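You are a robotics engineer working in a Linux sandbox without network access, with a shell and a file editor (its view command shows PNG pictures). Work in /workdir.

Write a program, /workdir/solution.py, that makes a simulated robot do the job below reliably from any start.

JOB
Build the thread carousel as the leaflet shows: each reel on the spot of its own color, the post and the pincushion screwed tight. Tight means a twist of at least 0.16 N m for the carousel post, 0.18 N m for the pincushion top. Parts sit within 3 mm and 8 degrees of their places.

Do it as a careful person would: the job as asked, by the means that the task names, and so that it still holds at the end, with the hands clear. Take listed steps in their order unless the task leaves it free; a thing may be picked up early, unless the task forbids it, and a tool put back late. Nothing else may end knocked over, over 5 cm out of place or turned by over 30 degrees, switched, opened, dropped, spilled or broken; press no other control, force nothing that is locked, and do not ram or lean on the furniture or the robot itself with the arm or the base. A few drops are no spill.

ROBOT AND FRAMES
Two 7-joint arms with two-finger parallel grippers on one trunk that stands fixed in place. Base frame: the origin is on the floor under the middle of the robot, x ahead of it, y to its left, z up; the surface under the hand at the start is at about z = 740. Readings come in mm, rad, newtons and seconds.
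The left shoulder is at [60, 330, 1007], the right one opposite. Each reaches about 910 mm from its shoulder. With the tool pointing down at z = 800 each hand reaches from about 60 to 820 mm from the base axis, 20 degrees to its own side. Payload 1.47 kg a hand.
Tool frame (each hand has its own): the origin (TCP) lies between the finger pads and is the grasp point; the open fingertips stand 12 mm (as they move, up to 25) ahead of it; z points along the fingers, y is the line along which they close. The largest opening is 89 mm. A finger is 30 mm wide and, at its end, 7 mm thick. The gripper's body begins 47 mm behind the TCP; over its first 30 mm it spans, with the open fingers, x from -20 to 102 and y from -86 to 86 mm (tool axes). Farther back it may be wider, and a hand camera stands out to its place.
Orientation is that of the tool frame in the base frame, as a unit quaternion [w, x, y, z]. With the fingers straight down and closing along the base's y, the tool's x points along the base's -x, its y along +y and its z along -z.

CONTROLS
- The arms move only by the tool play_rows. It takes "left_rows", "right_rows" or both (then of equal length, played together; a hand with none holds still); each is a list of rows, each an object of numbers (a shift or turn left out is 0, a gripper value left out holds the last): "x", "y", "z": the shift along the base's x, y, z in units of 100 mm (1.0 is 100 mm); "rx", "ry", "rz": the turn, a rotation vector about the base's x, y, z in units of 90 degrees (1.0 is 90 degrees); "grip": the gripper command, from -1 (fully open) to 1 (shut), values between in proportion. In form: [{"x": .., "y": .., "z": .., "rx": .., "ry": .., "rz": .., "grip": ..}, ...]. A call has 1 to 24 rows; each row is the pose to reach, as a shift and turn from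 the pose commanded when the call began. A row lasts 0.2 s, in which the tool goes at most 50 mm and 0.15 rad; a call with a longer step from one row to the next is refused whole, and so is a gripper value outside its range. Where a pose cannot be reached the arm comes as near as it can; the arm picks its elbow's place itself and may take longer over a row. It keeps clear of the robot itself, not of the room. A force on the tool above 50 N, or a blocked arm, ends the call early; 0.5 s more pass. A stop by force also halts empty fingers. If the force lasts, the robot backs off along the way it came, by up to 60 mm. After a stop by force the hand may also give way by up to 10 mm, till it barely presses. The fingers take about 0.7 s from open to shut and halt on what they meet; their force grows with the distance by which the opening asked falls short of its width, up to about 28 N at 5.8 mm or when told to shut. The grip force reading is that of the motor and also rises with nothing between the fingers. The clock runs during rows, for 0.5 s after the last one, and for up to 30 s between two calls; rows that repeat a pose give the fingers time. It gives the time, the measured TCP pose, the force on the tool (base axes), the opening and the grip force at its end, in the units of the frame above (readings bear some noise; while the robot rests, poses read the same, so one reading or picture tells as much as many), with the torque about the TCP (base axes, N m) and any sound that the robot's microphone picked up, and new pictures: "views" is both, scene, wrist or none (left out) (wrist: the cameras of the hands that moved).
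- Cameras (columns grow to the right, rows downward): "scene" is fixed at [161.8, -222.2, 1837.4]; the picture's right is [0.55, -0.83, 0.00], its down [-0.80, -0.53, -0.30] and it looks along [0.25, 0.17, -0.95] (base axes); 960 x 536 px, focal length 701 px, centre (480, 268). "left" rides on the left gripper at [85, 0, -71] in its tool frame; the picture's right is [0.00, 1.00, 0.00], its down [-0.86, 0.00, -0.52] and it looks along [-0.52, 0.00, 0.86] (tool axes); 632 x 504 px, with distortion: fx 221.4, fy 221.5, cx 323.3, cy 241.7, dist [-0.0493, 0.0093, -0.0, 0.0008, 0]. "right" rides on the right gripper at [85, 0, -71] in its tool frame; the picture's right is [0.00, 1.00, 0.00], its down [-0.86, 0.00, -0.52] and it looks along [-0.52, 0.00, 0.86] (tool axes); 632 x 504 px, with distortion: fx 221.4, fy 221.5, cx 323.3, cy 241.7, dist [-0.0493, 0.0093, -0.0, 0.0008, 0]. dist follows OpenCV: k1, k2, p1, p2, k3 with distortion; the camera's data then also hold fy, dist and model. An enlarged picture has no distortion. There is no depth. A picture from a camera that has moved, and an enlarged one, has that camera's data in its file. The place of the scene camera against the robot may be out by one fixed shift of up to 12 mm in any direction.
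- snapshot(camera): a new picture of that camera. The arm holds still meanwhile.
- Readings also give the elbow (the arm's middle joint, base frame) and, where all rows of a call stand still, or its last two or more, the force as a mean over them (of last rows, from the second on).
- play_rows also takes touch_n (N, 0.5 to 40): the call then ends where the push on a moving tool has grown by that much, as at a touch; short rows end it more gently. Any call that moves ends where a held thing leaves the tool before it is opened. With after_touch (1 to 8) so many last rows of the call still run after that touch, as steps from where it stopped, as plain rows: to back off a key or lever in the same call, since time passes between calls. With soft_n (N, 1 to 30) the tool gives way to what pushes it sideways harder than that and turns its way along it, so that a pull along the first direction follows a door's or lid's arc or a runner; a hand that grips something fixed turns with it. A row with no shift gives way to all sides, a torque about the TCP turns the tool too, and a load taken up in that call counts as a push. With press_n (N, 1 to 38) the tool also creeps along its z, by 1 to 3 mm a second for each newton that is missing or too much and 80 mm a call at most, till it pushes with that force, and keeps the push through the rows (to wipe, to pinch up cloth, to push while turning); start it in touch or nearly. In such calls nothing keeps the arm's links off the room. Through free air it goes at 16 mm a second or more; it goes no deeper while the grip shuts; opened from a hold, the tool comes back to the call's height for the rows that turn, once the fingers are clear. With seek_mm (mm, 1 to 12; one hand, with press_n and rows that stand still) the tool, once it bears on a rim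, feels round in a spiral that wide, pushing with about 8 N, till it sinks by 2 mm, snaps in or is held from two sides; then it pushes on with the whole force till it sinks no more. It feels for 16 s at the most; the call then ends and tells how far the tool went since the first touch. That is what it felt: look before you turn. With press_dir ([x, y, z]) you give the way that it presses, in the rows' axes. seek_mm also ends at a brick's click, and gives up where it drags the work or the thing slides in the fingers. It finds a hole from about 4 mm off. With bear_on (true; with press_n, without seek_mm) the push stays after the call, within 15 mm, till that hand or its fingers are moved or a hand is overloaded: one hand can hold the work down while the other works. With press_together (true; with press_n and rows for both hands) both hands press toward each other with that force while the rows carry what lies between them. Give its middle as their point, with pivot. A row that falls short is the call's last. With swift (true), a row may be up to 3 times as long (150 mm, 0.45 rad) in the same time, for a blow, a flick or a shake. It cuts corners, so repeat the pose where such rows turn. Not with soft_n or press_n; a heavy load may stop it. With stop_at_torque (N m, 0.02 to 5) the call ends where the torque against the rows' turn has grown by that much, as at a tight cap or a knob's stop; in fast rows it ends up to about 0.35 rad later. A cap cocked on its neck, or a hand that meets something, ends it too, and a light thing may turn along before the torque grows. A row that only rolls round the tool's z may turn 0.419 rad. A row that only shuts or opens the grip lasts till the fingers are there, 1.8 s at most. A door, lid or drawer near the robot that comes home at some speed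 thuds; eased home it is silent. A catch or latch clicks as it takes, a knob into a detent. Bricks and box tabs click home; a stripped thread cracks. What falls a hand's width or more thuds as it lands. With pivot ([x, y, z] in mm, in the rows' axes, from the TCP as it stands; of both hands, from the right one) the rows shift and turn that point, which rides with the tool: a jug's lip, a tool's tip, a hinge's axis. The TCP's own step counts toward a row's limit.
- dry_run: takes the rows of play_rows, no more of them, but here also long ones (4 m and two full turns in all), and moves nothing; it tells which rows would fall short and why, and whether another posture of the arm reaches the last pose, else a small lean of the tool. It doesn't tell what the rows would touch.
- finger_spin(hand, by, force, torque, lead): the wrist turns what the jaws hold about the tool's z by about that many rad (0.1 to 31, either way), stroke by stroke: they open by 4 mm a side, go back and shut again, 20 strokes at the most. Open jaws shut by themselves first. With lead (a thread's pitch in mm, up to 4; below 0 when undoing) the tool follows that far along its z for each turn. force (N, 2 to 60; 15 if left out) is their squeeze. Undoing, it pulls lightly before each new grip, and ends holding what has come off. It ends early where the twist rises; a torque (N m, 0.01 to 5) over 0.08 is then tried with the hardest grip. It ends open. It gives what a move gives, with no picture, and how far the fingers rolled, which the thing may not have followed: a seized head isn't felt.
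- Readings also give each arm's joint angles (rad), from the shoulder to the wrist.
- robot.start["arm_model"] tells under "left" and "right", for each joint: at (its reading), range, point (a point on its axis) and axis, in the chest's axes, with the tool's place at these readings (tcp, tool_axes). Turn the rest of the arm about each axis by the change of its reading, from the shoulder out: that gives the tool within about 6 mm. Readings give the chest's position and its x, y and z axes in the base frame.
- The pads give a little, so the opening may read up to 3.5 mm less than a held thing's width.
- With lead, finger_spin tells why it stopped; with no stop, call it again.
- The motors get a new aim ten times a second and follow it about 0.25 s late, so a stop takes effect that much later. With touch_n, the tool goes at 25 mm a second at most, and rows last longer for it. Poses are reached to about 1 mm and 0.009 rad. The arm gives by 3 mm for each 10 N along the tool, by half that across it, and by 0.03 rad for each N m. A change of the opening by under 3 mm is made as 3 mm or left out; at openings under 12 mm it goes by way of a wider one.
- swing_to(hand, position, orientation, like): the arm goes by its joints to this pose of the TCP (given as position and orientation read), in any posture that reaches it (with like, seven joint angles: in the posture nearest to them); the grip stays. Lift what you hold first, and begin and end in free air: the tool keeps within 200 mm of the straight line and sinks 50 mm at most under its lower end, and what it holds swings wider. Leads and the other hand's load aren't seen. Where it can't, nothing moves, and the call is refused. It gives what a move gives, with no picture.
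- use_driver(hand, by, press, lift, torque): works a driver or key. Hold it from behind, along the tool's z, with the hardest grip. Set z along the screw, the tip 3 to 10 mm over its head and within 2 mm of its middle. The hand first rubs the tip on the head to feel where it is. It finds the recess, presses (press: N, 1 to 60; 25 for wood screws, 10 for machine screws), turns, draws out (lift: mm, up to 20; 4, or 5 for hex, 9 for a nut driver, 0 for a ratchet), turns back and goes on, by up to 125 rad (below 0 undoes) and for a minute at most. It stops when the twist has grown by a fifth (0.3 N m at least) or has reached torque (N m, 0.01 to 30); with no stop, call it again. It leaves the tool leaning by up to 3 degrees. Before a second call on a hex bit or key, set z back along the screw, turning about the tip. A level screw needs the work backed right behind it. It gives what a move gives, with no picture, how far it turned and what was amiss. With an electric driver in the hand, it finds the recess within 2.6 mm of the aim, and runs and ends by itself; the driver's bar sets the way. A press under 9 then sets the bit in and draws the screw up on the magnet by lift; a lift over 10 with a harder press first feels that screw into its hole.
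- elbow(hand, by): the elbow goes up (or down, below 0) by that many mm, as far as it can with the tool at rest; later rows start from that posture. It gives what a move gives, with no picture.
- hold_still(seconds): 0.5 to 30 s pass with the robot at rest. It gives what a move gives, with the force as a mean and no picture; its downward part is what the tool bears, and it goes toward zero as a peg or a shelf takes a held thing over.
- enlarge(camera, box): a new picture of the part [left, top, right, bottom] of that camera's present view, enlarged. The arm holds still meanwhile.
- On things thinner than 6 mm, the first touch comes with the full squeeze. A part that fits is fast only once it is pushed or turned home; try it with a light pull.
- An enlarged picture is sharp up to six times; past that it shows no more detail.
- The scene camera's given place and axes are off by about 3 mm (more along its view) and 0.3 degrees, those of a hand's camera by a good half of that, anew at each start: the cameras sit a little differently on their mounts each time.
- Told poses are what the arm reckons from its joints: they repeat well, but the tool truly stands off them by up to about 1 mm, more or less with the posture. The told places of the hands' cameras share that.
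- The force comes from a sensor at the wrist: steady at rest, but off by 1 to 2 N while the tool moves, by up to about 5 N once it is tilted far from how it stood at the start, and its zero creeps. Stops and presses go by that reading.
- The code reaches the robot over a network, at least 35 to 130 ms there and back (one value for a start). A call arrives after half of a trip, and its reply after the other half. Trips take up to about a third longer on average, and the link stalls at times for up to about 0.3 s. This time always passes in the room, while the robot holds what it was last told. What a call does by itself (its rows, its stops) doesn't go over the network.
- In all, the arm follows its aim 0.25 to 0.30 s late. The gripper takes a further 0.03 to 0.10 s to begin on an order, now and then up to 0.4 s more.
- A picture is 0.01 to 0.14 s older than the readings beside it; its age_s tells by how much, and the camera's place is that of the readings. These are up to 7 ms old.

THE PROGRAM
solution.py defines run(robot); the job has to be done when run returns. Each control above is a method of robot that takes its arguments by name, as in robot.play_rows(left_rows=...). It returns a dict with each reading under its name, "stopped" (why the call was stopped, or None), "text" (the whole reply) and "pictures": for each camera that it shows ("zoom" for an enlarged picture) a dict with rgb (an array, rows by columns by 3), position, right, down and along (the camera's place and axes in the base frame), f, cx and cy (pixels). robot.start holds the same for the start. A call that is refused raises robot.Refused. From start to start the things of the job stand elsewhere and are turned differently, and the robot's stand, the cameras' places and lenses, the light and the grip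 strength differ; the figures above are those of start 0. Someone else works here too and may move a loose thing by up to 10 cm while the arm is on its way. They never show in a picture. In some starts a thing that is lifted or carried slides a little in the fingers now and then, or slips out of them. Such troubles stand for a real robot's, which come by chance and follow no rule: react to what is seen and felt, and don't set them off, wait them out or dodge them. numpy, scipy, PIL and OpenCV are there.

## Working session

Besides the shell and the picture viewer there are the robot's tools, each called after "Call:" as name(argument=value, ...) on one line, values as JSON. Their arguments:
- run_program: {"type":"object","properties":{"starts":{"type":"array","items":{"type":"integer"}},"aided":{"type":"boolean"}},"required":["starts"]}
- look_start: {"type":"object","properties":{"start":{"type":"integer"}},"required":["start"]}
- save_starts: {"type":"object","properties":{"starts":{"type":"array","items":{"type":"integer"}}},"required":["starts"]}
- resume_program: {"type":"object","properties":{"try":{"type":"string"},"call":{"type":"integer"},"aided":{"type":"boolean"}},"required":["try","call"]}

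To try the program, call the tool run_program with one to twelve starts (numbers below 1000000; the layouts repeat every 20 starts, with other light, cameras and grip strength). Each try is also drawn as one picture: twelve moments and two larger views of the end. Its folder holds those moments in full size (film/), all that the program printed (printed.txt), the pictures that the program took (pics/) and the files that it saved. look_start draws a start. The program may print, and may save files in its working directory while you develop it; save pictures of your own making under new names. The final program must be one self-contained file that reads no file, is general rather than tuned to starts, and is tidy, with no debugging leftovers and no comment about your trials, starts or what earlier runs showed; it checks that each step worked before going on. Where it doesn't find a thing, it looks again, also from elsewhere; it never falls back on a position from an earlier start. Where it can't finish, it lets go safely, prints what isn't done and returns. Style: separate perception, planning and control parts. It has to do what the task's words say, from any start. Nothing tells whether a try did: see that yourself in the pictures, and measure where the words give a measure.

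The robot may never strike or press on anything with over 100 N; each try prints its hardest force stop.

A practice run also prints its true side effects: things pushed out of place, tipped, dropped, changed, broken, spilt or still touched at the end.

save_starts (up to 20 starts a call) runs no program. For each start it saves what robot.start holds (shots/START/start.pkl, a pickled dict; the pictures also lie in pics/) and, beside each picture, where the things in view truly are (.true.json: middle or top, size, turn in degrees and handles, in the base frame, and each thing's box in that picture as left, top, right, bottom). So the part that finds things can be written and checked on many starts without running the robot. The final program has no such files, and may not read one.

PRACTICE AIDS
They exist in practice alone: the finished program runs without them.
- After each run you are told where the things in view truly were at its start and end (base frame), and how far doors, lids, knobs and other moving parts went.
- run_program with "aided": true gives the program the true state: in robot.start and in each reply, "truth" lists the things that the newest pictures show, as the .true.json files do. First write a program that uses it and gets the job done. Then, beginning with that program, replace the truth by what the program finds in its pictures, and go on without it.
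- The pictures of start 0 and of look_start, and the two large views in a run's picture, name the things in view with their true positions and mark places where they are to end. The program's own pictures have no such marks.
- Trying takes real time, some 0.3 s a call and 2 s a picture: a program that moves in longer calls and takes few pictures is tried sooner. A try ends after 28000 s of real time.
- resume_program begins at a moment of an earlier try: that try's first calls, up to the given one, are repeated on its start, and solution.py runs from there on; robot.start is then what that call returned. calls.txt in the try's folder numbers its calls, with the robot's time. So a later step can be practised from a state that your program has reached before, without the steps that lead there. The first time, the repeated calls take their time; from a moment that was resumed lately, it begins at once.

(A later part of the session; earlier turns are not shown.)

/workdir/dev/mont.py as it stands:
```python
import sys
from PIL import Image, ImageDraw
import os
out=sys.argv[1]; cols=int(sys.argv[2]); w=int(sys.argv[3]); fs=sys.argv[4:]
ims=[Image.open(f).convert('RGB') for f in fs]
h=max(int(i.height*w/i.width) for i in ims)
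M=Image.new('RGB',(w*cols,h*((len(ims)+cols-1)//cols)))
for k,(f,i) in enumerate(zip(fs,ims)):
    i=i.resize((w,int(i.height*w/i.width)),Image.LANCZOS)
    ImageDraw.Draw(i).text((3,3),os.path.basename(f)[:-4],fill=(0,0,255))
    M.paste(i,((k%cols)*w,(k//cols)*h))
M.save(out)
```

View /workdir/tmp/m102.png

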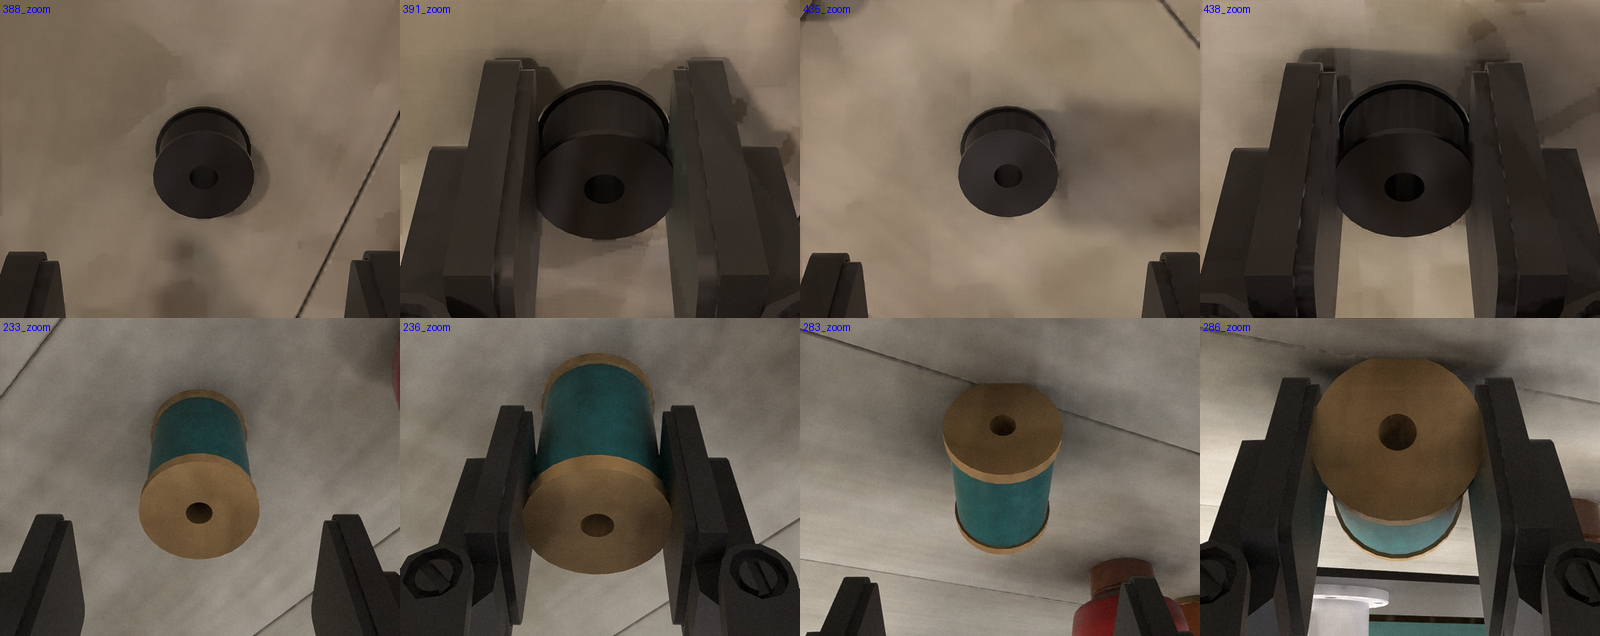

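Call:
run_program(starts=[112,113,114,115,116,117,118,119])

```text
start 112: the program ran to its end; ended at 765 s after 599 calls; force stops 0; side effects: none; picture: runs/058_start112/film.png
truly, at the start (base frame, mm): quilting thread reel middle [344.0, 236.0, 763.0], turned 123.0 degrees; quilting thread reel middle [269.0, 12.0, 763.0], turned -158.0 degrees; quilting thread reel middle [275.0, 228.0, 763.0], turned -149.0 degrees; quilting thread reel middle [506.0, 329.0, 763.0], turned -176.0 degrees; quilting thread reel middle [596.0, 85.0, 763.0], turned -93.0 degrees; quilting thread reel middle [537.0, 399.0, 763.0], turned -125.0 degrees; quilting thread reel middle [505.0, 484.0, 763.0], turned 52.0 degrees; quilting thread reel middle [359.0, 350.0, 763.0], turned -150.0 degrees; upper tier middle [487.0, -240.0, 751.0], turned -92.0 degrees; brass thimble middle [311.0, -127.0, 751.0], turned 25.0 degrees; wound bobbin middle [667.0, -168.0, 746.0], turned -72.0 degrees; wound bobbin middle [245.0, -85.0, 746.0], turned 116.0 degrees; brass thimble middle [316.0, -383.0, 751.0], turned -147.0 degrees; wound bobbin middle [267.0, -426.0, 746.0], turned -164.0 degrees; wound bobbin middle [243.0, -261.0, 746.0], turned -54.0 degrees; ribbon roll middle [307.0, -310.0, 750.0], turned 29.0 degrees
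truly, at the end (base frame, mm): quilting thread reel middle [351.0, 51.0, 787.0], turned -141.0 degrees; quilting thread reel middle [373.0, -2.0, 787.0], turned 165.0 degrees; quilting thread reel middle [425.0, -24.0, 787.0], turned 163.0 degrees; quilting thread reel middle [477.0, -2.0, 787.0], turned 100.0 degrees; quilting thread reel middle [498.0, 51.0, 787.0], turned -34.0 degrees; quilting thread reel middle [477.0, 102.0, 787.0], turned -172.0 degrees; quilting thread reel middle [425.0, 124.0, 787.0], turned 51.0 degrees; quilting thread reel middle [373.0, 103.0, 787.0], turned 114.0 degrees; upper tier middle [425.0, 51.0, 860.0], turned -91.0 degrees; brass thimble middle [470.0, 50.0, 867.0], turned -25.0 degrees; wound bobbin middle [448.0, 90.0, 862.0], turned -49.0 degrees; wound bobbin middle [447.0, 12.0, 862.0], turned 102.0 degrees; brass thimble middle [381.0, 51.0, 867.0], turned -100.0 degrees; wound bobbin middle [402.0, 13.0, 862.0], turned -105.0 degrees; wound bobbin middle [403.0, 90.0, 862.0], turned -20.0 degrees; ribbon roll middle [425.0, 50.0, 881.0], turned 65.0 degrees
The carousel is built.

start 113: the program ran to its end; ended at 810 s after 637 calls; force stops 0; side effects: none; picture: runs/058_start113/film.png
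truly, at the start (base frame, mm): quilting thread reel middle [323.0, 255.0, 763.0], turned -90.0 degrees; quilting thread reel middle [358.0, 305.0, 763.0], turned -171.0 degrees; quilting thread reel middle [482.0, 312.0, 763.0], turned 110.0 degrees; quilting thread reel middle [432.0, 497.0, 763.0], turned 60.0 degrees; quilting thread reel middle [358.0, 200.0, 763.0], turned -90.0 degrees; quilting thread reel middle [679.0, 155.0, 763.0], turned -148.0 degrees; quilting thread reel middle [386.0, 406.0, 763.0], turned 80.0 degrees; quilting thread reel middle [518.0, 197.0, 763.0], turned 13.0 degrees; upper tier middle [519.0, -135.0, 751.0], turned 93.0 degrees; brass thimble middle [282.0, -166.0, 751.0], turned -103.0 degrees; wound bobbin middle [317.0, -103.0, 746.0], turned -69.0 degrees; wound bobbin middle [313.0, 70.0, 746.0], turned 100.0 degrees; brass thimble middle [730.0, -252.0, 751.0], turned -60.0 degrees; wound bobbin middle [414.0, -174.0, 746.0], turned -173.0 degrees; wound bobbin middle [411.0, -115.0, 746.0], turned -26.0 degrees; ribbon roll middle [388.0, -235.0, 750.0], turned 5.0 degrees
truly, at the end (base frame, mm): quilting thread reel middle [401.0, 50.0, 787.0], turned -165.0 degrees; quilting thread reel middle [423.0, -3.0, 787.0], turned -78.0 degrees; quilting thread reel middle [475.0, -24.0, 787.0], turned 35.0 degrees; quilting thread reel middle [528.0, -2.0, 787.0], turned -27.0 degrees; quilting thread reel middle [550.0, 50.0, 787.0], turned -34.0 degrees; quilting thread reel middle [527.0, 102.0, 787.0], turned -163.0 degrees; quilting thread reel middle [475.0, 124.0, 787.0], turned 81.0 degrees; quilting thread reel middle [423.0, 102.0, 787.0], turned -49.0 degrees; upper tier middle [475.0, 50.0, 860.0], turned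 90.0 degrees; brass thimble middle [430.0, 49.0, 867.0], turned -100.0 degrees; wound bobbin middle [453.0, 11.0, 862.0], turned -81.0 degrees; wound bobbin middle [453.0, 89.0, 862.0], turned 160.0 degrees; brass thimble middle [519.0, 50.0, 867.0], turned 37.0 degrees; wound bobbin middle [497.0, 89.0, 862.0], turned 175.0 degrees; wound bobbin middle [497.0, 11.0, 862.0], turned -14.0 degrees; ribbon roll middle [475.0, 50.0, 881.0], turned 28.0 degrees
Trouble: the black bobbin is not where it was.
The carousel is built.

start 114: the program ran to its end; ended at 946 s after 697 calls; force stops 0; side effects: none; picture: runs/058_start114/film.png
truly, at the start (base frame, mm): quilting thread reel middle [529.0, 232.0, 763.0], turned -51.0 degrees; quilting thread reel middle [487.0, 296.0, 763.0], turned -3.0 degrees; quilting thread reel middle [405.0, 258.0, 763.0], turned 26.0 degrees; quilting thread reel middle [392.0, 178.0, 763.0], turned 80.0 degrees; quilting thread reel middle [354.0, -141.0, 763.0], turned 154.0 degrees; quilting thread reel middle [589.0, 310.0, 763.0], turned 61.0 degrees; quilting thread reel middle [694.0, 151.0, 763.0], turned -98.0 degrees; quilting thread reel middle [683.0, 223.0, 763.0], turned 21.0 degrees; upper tier middle [595.0, -276.0, 751.0], turned -91.0 degrees; brass thimble middle [386.0, 23.0, 751.0], turned 137.0 degrees; wound bobbin middle [699.0, -12.0, 746.0], turned -108.0 degrees; wound bobbin middle [388.0, -429.0, 746.0], turned -104.0 degrees; brass thimble middle [389.0, -380.0, 751.0], turned -76.0 degrees; wound bobbin middle [443.0, -226.0, 746.0], turned 73.0 degrees; wound bobbin middle [703.0, -187.0, 746.0], turned 140.0 degrees; ribbon roll middle [479.0, -521.0, 750.0], turned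 70.0 degrees
truly, at the end (base frame, mm): quilting thread reel middle [450.0, -50.0, 787.0], turned 7.0 degrees; quilting thread reel middle [473.0, -102.0, 787.0], turned -89.0 degrees; quilting thread reel middle [525.0, -124.0, 787.0], turned -34.0 degrees; quilting thread reel middle [578.0, -102.0, 787.0], turned 132.0 degrees; quilting thread reel middle [598.0, -50.0, 787.0], turned 154.0 degrees; quilting thread reel middle [577.0, 2.0, 787.0], turned 73.0 degrees; quilting thread reel middle [525.0, 24.0, 787.0], turned -61.0 degrees; quilting thread reel middle [473.0, 2.0, 787.0], turned -14.0 degrees; upper tier middle [526.0, -50.0, 860.0], turned -89.0 degrees; brass thimble middle [482.0, -50.0, 867.0], turned 125.0 degrees; wound bobbin middle [504.0, -89.0, 862.0], turned -85.0 degrees; wound bobbin middle [503.0, -12.0, 862.0], turned -44.0 degrees; brass thimble middle [570.0, -49.0, 867.0], turned -73.0 degrees; wound bobbin middle [548.0, -11.0, 862.0], turned 74.0 degrees; wound bobbin middle [549.0, -88.0, 862.0], turned 153.0 degrees; ribbon roll middle [525.0, -50.0, 881.0], turned 133.0 degrees
Trouble: the left hand was stopped: stopped in row 10 (left hand): the held thing left the tool; the commanded pose is now the measured one.
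The carousel is built.

start 115: the program ran to its end; ended at 843 s after 637 calls; force stops 0; side effects: none; picture: runs/058_start115/film.png
truly, at the start (base frame, mm): quilting thread reel middle [483.0, 378.0, 763.0], turned -4.0 degrees; quilting thread reel middle [297.0, 417.0, 763.0], turned 55.0 degrees; quilting thread reel middle [421.0, 437.0, 763.0], turned 163.0 degrees; quilting thread reel middle [498.0, 482.0, 763.0], turned 75.0 degrees; quilting thread reel middle [457.0, 301.0, 763.0], turned -7.0 degrees; quilting thread reel middle [335.0, 535.0, 763.0], turned 80.0 degrees; quilting thread reel middle [376.0, -56.0, 763.0], turned 140.0 degrees; quilting thread reel middle [669.0, 469.0, 763.0], turned -152.0 degrees; upper tier middle [498.0, -135.0, 751.0], turned -92.0 degrees; brass thimble middle [300.0, -91.0, 751.0], turned 62.0 degrees; wound bobbin middle [284.0, -333.0, 746.0], turned 152.0 degrees; wound bobbin middle [246.0, -178.0, 746.0], turned -143.0 degrees; brass thimble middle [241.0, 59.0, 751.0], turned 4.0 degrees; wound bobbin middle [341.0, 244.0, 746.0], turned -95.0 degrees; wound bobbin middle [682.0, -243.0, 746.0], turned 131.0 degrees; ribbon roll middle [499.0, -373.0, 750.0], turned -23.0 degrees
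truly, at the end (base frame, mm): quilting thread reel middle [350.0, 100.0, 787.0], turned -100.0 degrees; quilting thread reel middle [372.0, 48.0, 787.0], turned 126.0 degrees; quilting thread reel middle [425.0, 26.0, 787.0], turned 80.0 degrees; quilting thread reel middle [477.0, 48.0, 787.0], turned -21.0 degrees; quilting thread reel middle [498.0, 100.0, 787.0], turned -78.0 degrees; quilting thread reel middle [477.0, 152.0, 787.0], turned 19.0 degrees; quilting thread reel middle [424.0, 174.0, 787.0], turned -133.0 degrees; quilting thread reel middle [372.0, 152.0, 787.0], turned 112.0 degrees; upper tier middle [425.0, 100.0, 860.0], turned -89.0 degrees; brass thimble middle [380.0, 99.0, 867.0], turned 87.0 degrees; wound bobbin middle [446.0, 139.0, 862.0], turned -172.0 degrees; wound bobbin middle [402.0, 138.0, 862.0], turned -118.0 degrees; brass thimble middle [469.0, 100.0, 867.0], turned 30.0 degrees; wound bobbin middle [403.0, 61.0, 862.0], turned -119.0 degrees; wound bobbin middle [448.0, 62.0, 862.0], turned 168.0 degrees; ribbon roll middle [425.0, 100.0, 881.0], turned 37.0 degrees
Trouble: the post is not where it was.
The carousel is built.

start 116: the program ran to its end; ended at 796 s after 603 calls; force stops 0; side effects: none; picture: runs/058_start116/film.png
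truly, at the start (base frame, mm): quilting thread reel middle [455.0, 270.0, 763.0], turned -127.0 degrees; quilting thread reel middle [246.0, 363.0, 763.0], turned -92.0 degrees; quilting thread reel middle [460.0, 465.0, 763.0], turned 97.0 degrees; quilting thread reel middle [241.0, 503.0, 763.0], turned -141.0 degrees; quilting thread reel middle [588.0, 387.0, 763.0], turned -88.0 degrees; quilting thread reel middle [340.0, 274.0, 763.0], turned -18.0 degrees; quilting thread reel middle [481.0, 394.0, 763.0], turned -7.0 degrees; quilting thread reel middle [383.0, 402.0, 763.0], turned -5.0 degrees; upper tier middle [482.0, -168.0, 751.0], turned 110.0 degrees; brass thimble middle [507.0, -52.0, 751.0], turned 6.0 degrees; wound bobbin middle [429.0, -58.0, 746.0], turned 164.0 degrees; wound bobbin middle [269.0, -27.0, 746.0], turned 14.0 degrees; brass thimble middle [328.0, -274.0, 751.0], turned 73.0 degrees; wound bobbin middle [588.0, -69.0, 746.0], turned -44.0 degrees; wound bobbin middle [637.0, -199.0, 746.0], turned 121.0 degrees; ribbon roll middle [306.0, -348.0, 750.0], turned 82.0 degrees
truly, at the end (base frame, mm): quilting thread reel middle [351.0, 100.0, 787.0], turned -143.0 degrees; quilting thread reel middle [372.0, 48.0, 787.0], turned 172.0 degrees; quilting thread reel middle [424.0, 26.0, 787.0], turned 13.0 degrees; quilting thread reel middle [477.0, 47.0, 787.0], turned 87.0 degrees; quilting thread reel middle [499.0, 100.0, 787.0], turned -52.0 degrees; quilting thread reel middle [477.0, 152.0, 787.0], turned -65.0 degrees; quilting thread reel middle [424.0, 173.0, 787.0], turned 14.0 degrees; quilting thread reel middle [373.0, 152.0, 787.0], turned -101.0 degrees; upper tier middle [425.0, 100.0, 860.0], turned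 149.0 degrees; brass thimble middle [381.0, 101.0, 867.0], turned 4.0 degrees; wound bobbin middle [448.0, 138.0, 862.0], turned -174.0 degrees; wound bobbin middle [404.0, 139.0, 862.0], turned 85.0 degrees; brass thimble middle [469.0, 99.0, 867.0], turned 156.0 degrees; wound bobbin middle [402.0, 61.0, 862.0], turned -92.0 degrees; wound bobbin middle [447.0, 61.0, 862.0], turned 156.0 degrees; ribbon roll middle [425.0, 100.0, 881.0], turned 130.0 degrees
The carousel is built.

start 117: the program ran to its end; ended at 894 s after 703 calls; force stops 0; side effects: none; picture: runs/058_start117/film.png
truly, at the start (base frame, mm): quilting thread reel middle [577.0, 159.0, 763.0], turned 46.0 degrees; quilting thread reel middle [386.0, 393.0, 763.0], turned -63.0 degrees; quilting thread reel middle [424.0, 211.0, 763.0], turned 133.0 degrees; quilting thread reel middle [481.0, 374.0, 763.0], turned -128.0 degrees; quilting thread reel middle [553.0, 334.0, 763.0], turned -119.0 degrees; quilting thread reel middle [324.0, 50.0, 763.0], turned -93.0 degrees; quilting thread reel middle [500.0, 194.0, 763.0], turned 149.0 degrees; quilting thread reel middle [413.0, 297.0, 763.0], turned -2.0 degrees; upper tier middle [625.0, -274.0, 751.0], turned -14.0 degrees; brass thimble middle [446.0, -214.0, 751.0], turned 49.0 degrees; wound bobbin middle [390.0, 2.0, 746.0], turned 169.0 degrees; wound bobbin middle [324.0, -217.0, 746.0], turned 7.0 degrees; brass thimble middle [627.0, -154.0, 751.0], turned 63.0 degrees; wound bobbin middle [363.0, -186.0, 746.0], turned -89.0 degrees; wound bobbin middle [348.0, -13.0, 746.0], turned -13.0 degrees; ribbon roll middle [370.0, -363.0, 750.0], turned 163.0 degrees
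truly, at the end (base frame, mm): quilting thread reel middle [451.0, 0.0, 787.0], turned -29.0 degrees; quilting thread reel middle [472.0, -52.0, 787.0], turned 18.0 degrees; quilting thread reel middle [525.0, -74.0, 787.0], turned 66.0 degrees; quilting thread reel middle [577.0, -52.0, 787.0], turned 157.0 degrees; quilting thread reel middle [599.0, 0.0, 787.0], turned -86.0 degrees; quilting thread reel middle [577.0, 52.0, 787.0], turned -71.0 degrees; quilting thread reel middle [525.0, 74.0, 787.0], turned -168.0 degrees; quilting thread reel middle [472.0, 53.0, 787.0], turned -89.0 degrees; upper tier middle [525.0, 0.0, 860.0], turned 29.0 degrees; brass thimble middle [481.0, 1.0, 867.0], turned -32.0 degrees; wound bobbin middle [547.0, 38.0, 862.0], turned -180.0 degrees; wound bobbin middle [503.0, 39.0, 862.0], turned 19.0 degrees; brass thimble middle [570.0, -1.0, 867.0], turned 99.0 degrees; wound bobbin middle [502.0, -38.0, 862.0], turned -102.0 degrees; wound bobbin middle [546.0, -39.0, 862.0], turned 10.0 degrees; ribbon roll middle [525.0, 0.0, 881.0], turned -149.0 degrees
Trouble: the right hand was stopped: stopped in row 6 (right hand): the held thing left the tool; the commanded pose is now the measured one.
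The carousel is built.

start 118: the program ran to its end; ended at 850 s after 641 calls; force stops 0; side effects: none; picture: runs/058_start118/film.png
truly, at the start (base frame, mm): quilting thread reel middle [372.0, 425.0, 763.0], turned -47.0 degrees; quilting thread reel middle [312.0, 526.0, 763.0], turned 32.0 degrees; quilting thread reel middle [557.0, 418.0, 763.0], turned -142.0 degrees; quilting thread reel middle [420.0, 502.0, 763.0], turned -61.0 degrees; quilting thread reel middle [587.0, 355.0, 763.0], turned -143.0 degrees; quilting thread reel middle [369.0, 335.0, 763.0], turned 130.0 degrees; quilting thread reel middle [559.0, 493.0, 763.0], turned -9.0 degrees; quilting thread reel middle [692.0, 516.0, 763.0], turned 29.0 degrees; upper tier middle [658.0, -162.0, 751.0], turned -176.0 degrees; brass thimble middle [349.0, -3.0, 751.0], turned 174.0 degrees; wound bobbin middle [289.0, 145.0, 746.0], turned 113.0 degrees; wound bobbin middle [327.0, 60.0, 746.0], turned -8.0 degrees; brass thimble middle [302.0, -268.0, 751.0], turned 72.0 degrees; wound bobbin middle [402.0, -29.0, 746.0], turned 160.0 degrees; wound bobbin middle [371.0, -257.0, 746.0], turned 135.0 degrees; ribbon roll middle [491.0, -189.0, 750.0], turned -127.0 degrees
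truly, at the end (base frame, mm): quilting thread reel middle [402.0, 150.0, 787.0], turned -146.0 degrees; quilting thread reel middle [423.0, 98.0, 787.0], turned 88.0 degrees; quilting thread reel middle [475.0, 77.0, 787.0], turned 130.0 degrees; quilting thread reel middle [528.0, 98.0, 787.0], turned -148.0 degrees; quilting thread reel middle [549.0, 150.0, 787.0], turned -98.0 degrees; quilting thread reel middle [528.0, 202.0, 787.0], turned 79.0 degrees; quilting thread reel middle [475.0, 224.0, 787.0], turned -156.0 degrees; quilting thread reel middle [424.0, 203.0, 787.0], turned 129.0 degrees; upper tier middle [475.0, 151.0, 860.0], turned -149.0 degrees; brass thimble middle [520.0, 151.0, 867.0], turned -76.0 degrees; wound bobbin middle [454.0, 112.0, 862.0], turned 126.0 degrees; wound bobbin middle [498.0, 112.0, 862.0], turned 51.0 degrees; brass thimble middle [431.0, 150.0, 867.0], turned 109.0 degrees; wound bobbin middle [497.0, 189.0, 862.0], turned -174.0 degrees; wound bobbin middle [453.0, 189.0, 862.0], turned 172.0 degrees; ribbon roll middle [475.0, 150.0, 881.0], turned -92.0 degrees
The carousel is built.

start 119: the program ran to its end; ended at 978 s after 703 calls; force stops 0; side effects: none; picture: runs/058_start119/film.png
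truly, at the start (base frame, mm): quilting thread reel middle [423.0, 175.0, 763.0], turned 44.0 degrees; quilting thread reel middle [552.0, 145.0, 763.0], turned 71.0 degrees; quilting thread reel middle [549.0, 244.0, 763.0], turned -140.0 degrees; quilting thread reel middle [344.0, 118.0, 763.0], turned -174.0 degrees; quilting thread reel middle [613.0, 255.0, 763.0], turned -180.0 degrees; quilting thread reel middle [509.0, 334.0, 763.0], turned -83.0 degrees; quilting thread reel middle [368.0, 428.0, 763.0], turned 149.0 degrees; quilting thread reel middle [672.0, 215.0, 763.0], turned -45.0 degrees; upper tier middle [557.0, -222.0, 751.0], turned -176.0 degrees; brass thimble middle [390.0, -317.0, 751.0], turned -21.0 degrees; wound bobbin middle [370.0, -87.0, 746.0], turned 135.0 degrees; wound bobbin middle [649.0, -351.0, 746.0], turned -154.0 degrees; brass thimble middle [648.0, -245.0, 751.0], turned 164.0 degrees; wound bobbin middle [416.0, -253.0, 746.0], turned 123.0 degrees; wound bobbin middle [571.0, -466.0, 746.0], turned -141.0 degrees; ribbon roll middle [482.0, -333.0, 750.0], turned 15.0 degrees
truly, at the end (base frame, mm): quilting thread reel middle [451.0, 1.0, 787.0], turned -15.0 degrees; quilting thread reel middle [473.0, -52.0, 787.0], turned 177.0 degrees; quilting thread reel middle [525.0, -73.0, 787.0], turned 136.0 degrees; quilting thread reel middle [577.0, -52.0, 787.0], turned 159.0 degrees; quilting thread reel middle [599.0, 1.0, 787.0], turned -111.0 degrees; quilting thread reel middle [577.0, 52.0, 787.0], turned -63.0 degrees; quilting thread reel middle [525.0, 75.0, 787.0], turned 148.0 degrees; quilting thread reel middle [473.0, 53.0, 787.0], turned -132.0 degrees; upper tier middle [526.0, 0.0, 860.0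], turned -149.0 degrees; brass thimble middle [481.0, 0.0, 867.0], turned 16.0 degrees; wound bobbin middle [504.0, -39.0, 862.0], turned 137.0 degrees; wound bobbin middle [549.0, -38.0, 862.0], turned -119.0 degrees; brass thimble middle [569.0, 1.0, 867.0], turned -138.0 degrees; wound bobbin middle [548.0, 39.0, 862.0], turned 147.0 degrees; wound bobbin middle [503.0, 39.0, 862.0], turned -104.0 degrees; ribbon roll middle [525.0, 1.0, 881.0], turned 49.0 degrees
Trouble: the left hand was stopped: stopped in row 3 (left hand): the held thing left the tool; the commanded pose is now the measured one.
Trouble: the right hand was stopped: stopped in row 3 (right hand): the held thing left the tool; the commanded pose is now the measured one.
The carousel is built.
```

```bash
cd /workdir; F=""; for s in 112 113 114 115 116 117 118 119; do for p in $(ls runs/058_start$s/pics | grep png | tail -4 | head -2); do cp runs/058_start$s/pics/$p tmp/e_${s}_$p; F="$F tmp/e_${s}_$p"; done; done; python dev/mont.py tmp/end_058.png 4 380 $F; cmp solution.py runs/058_start119/solution.py && echo same; grep -n -i "start [0-9]\|trial\|earlier run\|debug\|TODO\|pickle\|json" solution.py; sed -n 1,40p solution.py
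```

```text
same
"""Builds the thread carousel as its leaflet shows.

The order is: post, eight reels, upper tier, bobbins, thimbles, ribbon, tape measure, pincushion.

Perception  fits the known shapes of the parts to pictures from the hands' cameras, and keeps a model of the table.
Planning    chooses grasps, viewpoints and ways that are within reach and clear of the things in that model.
Control     moves the arms, puts parts on their pegs by touch, and screws them home by the measured twist.
The job     goes through the steps and checks each one; after a trouble it looks over the table and tries again.
"""

import math
from contextlib import suppress
from copy import copy
from dataclasses import dataclass
from functools import cached_property, partial
from itertools import combinations, product

import cv2
import numpy as np
from scipy.optimize import least_squares, linear_sum_assignment
from scipy.spatial import cKDTree
from scipy.spatial.transform import Rotation


# =============================================================================
# Geometry. Poses are 4 x 4 matrices; lengths are in mm, angles in rad.
# =============================================================================

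X, Y, Z = np.eye(3)
DEG = math.pi / 180


def unit(v):
    return v / np.maximum(np.linalg.norm(v, axis=-1, keepdims=True), 1e-12)


def wrap(angle):
    return (angle + math.pi) % math.tau - math.pi
```

View /workdir/tmp/end_058.png

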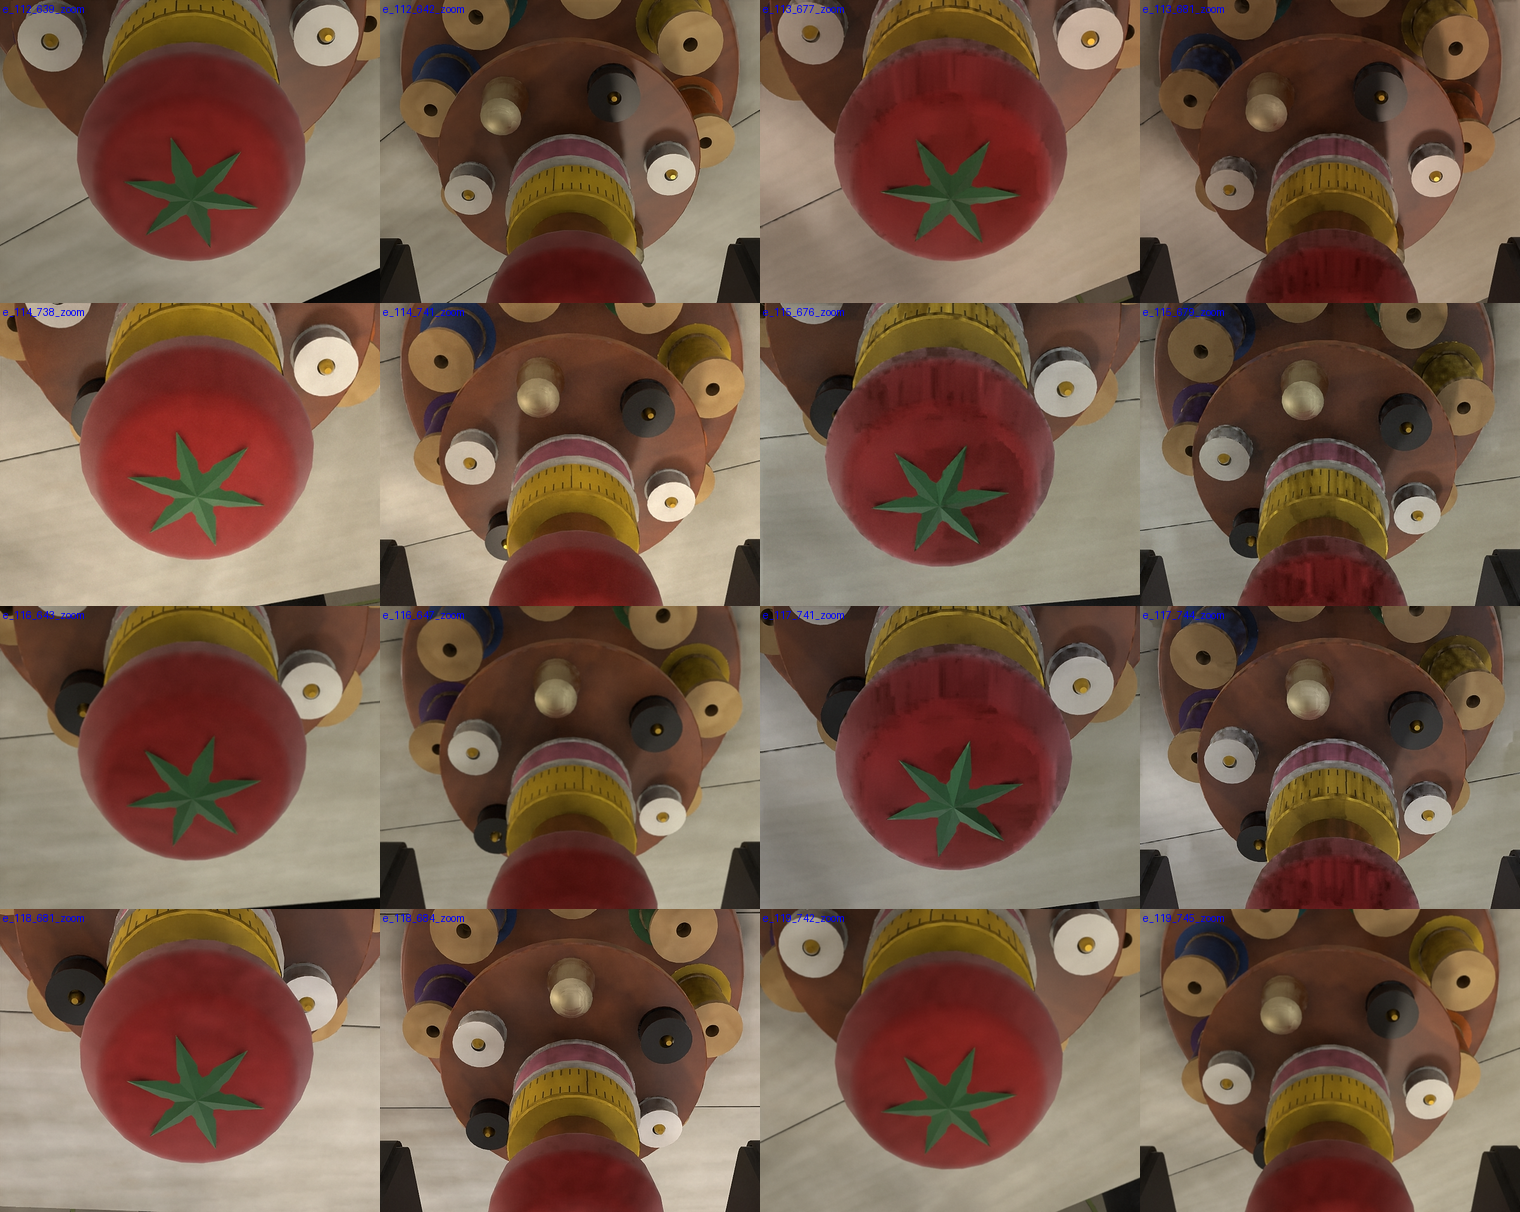

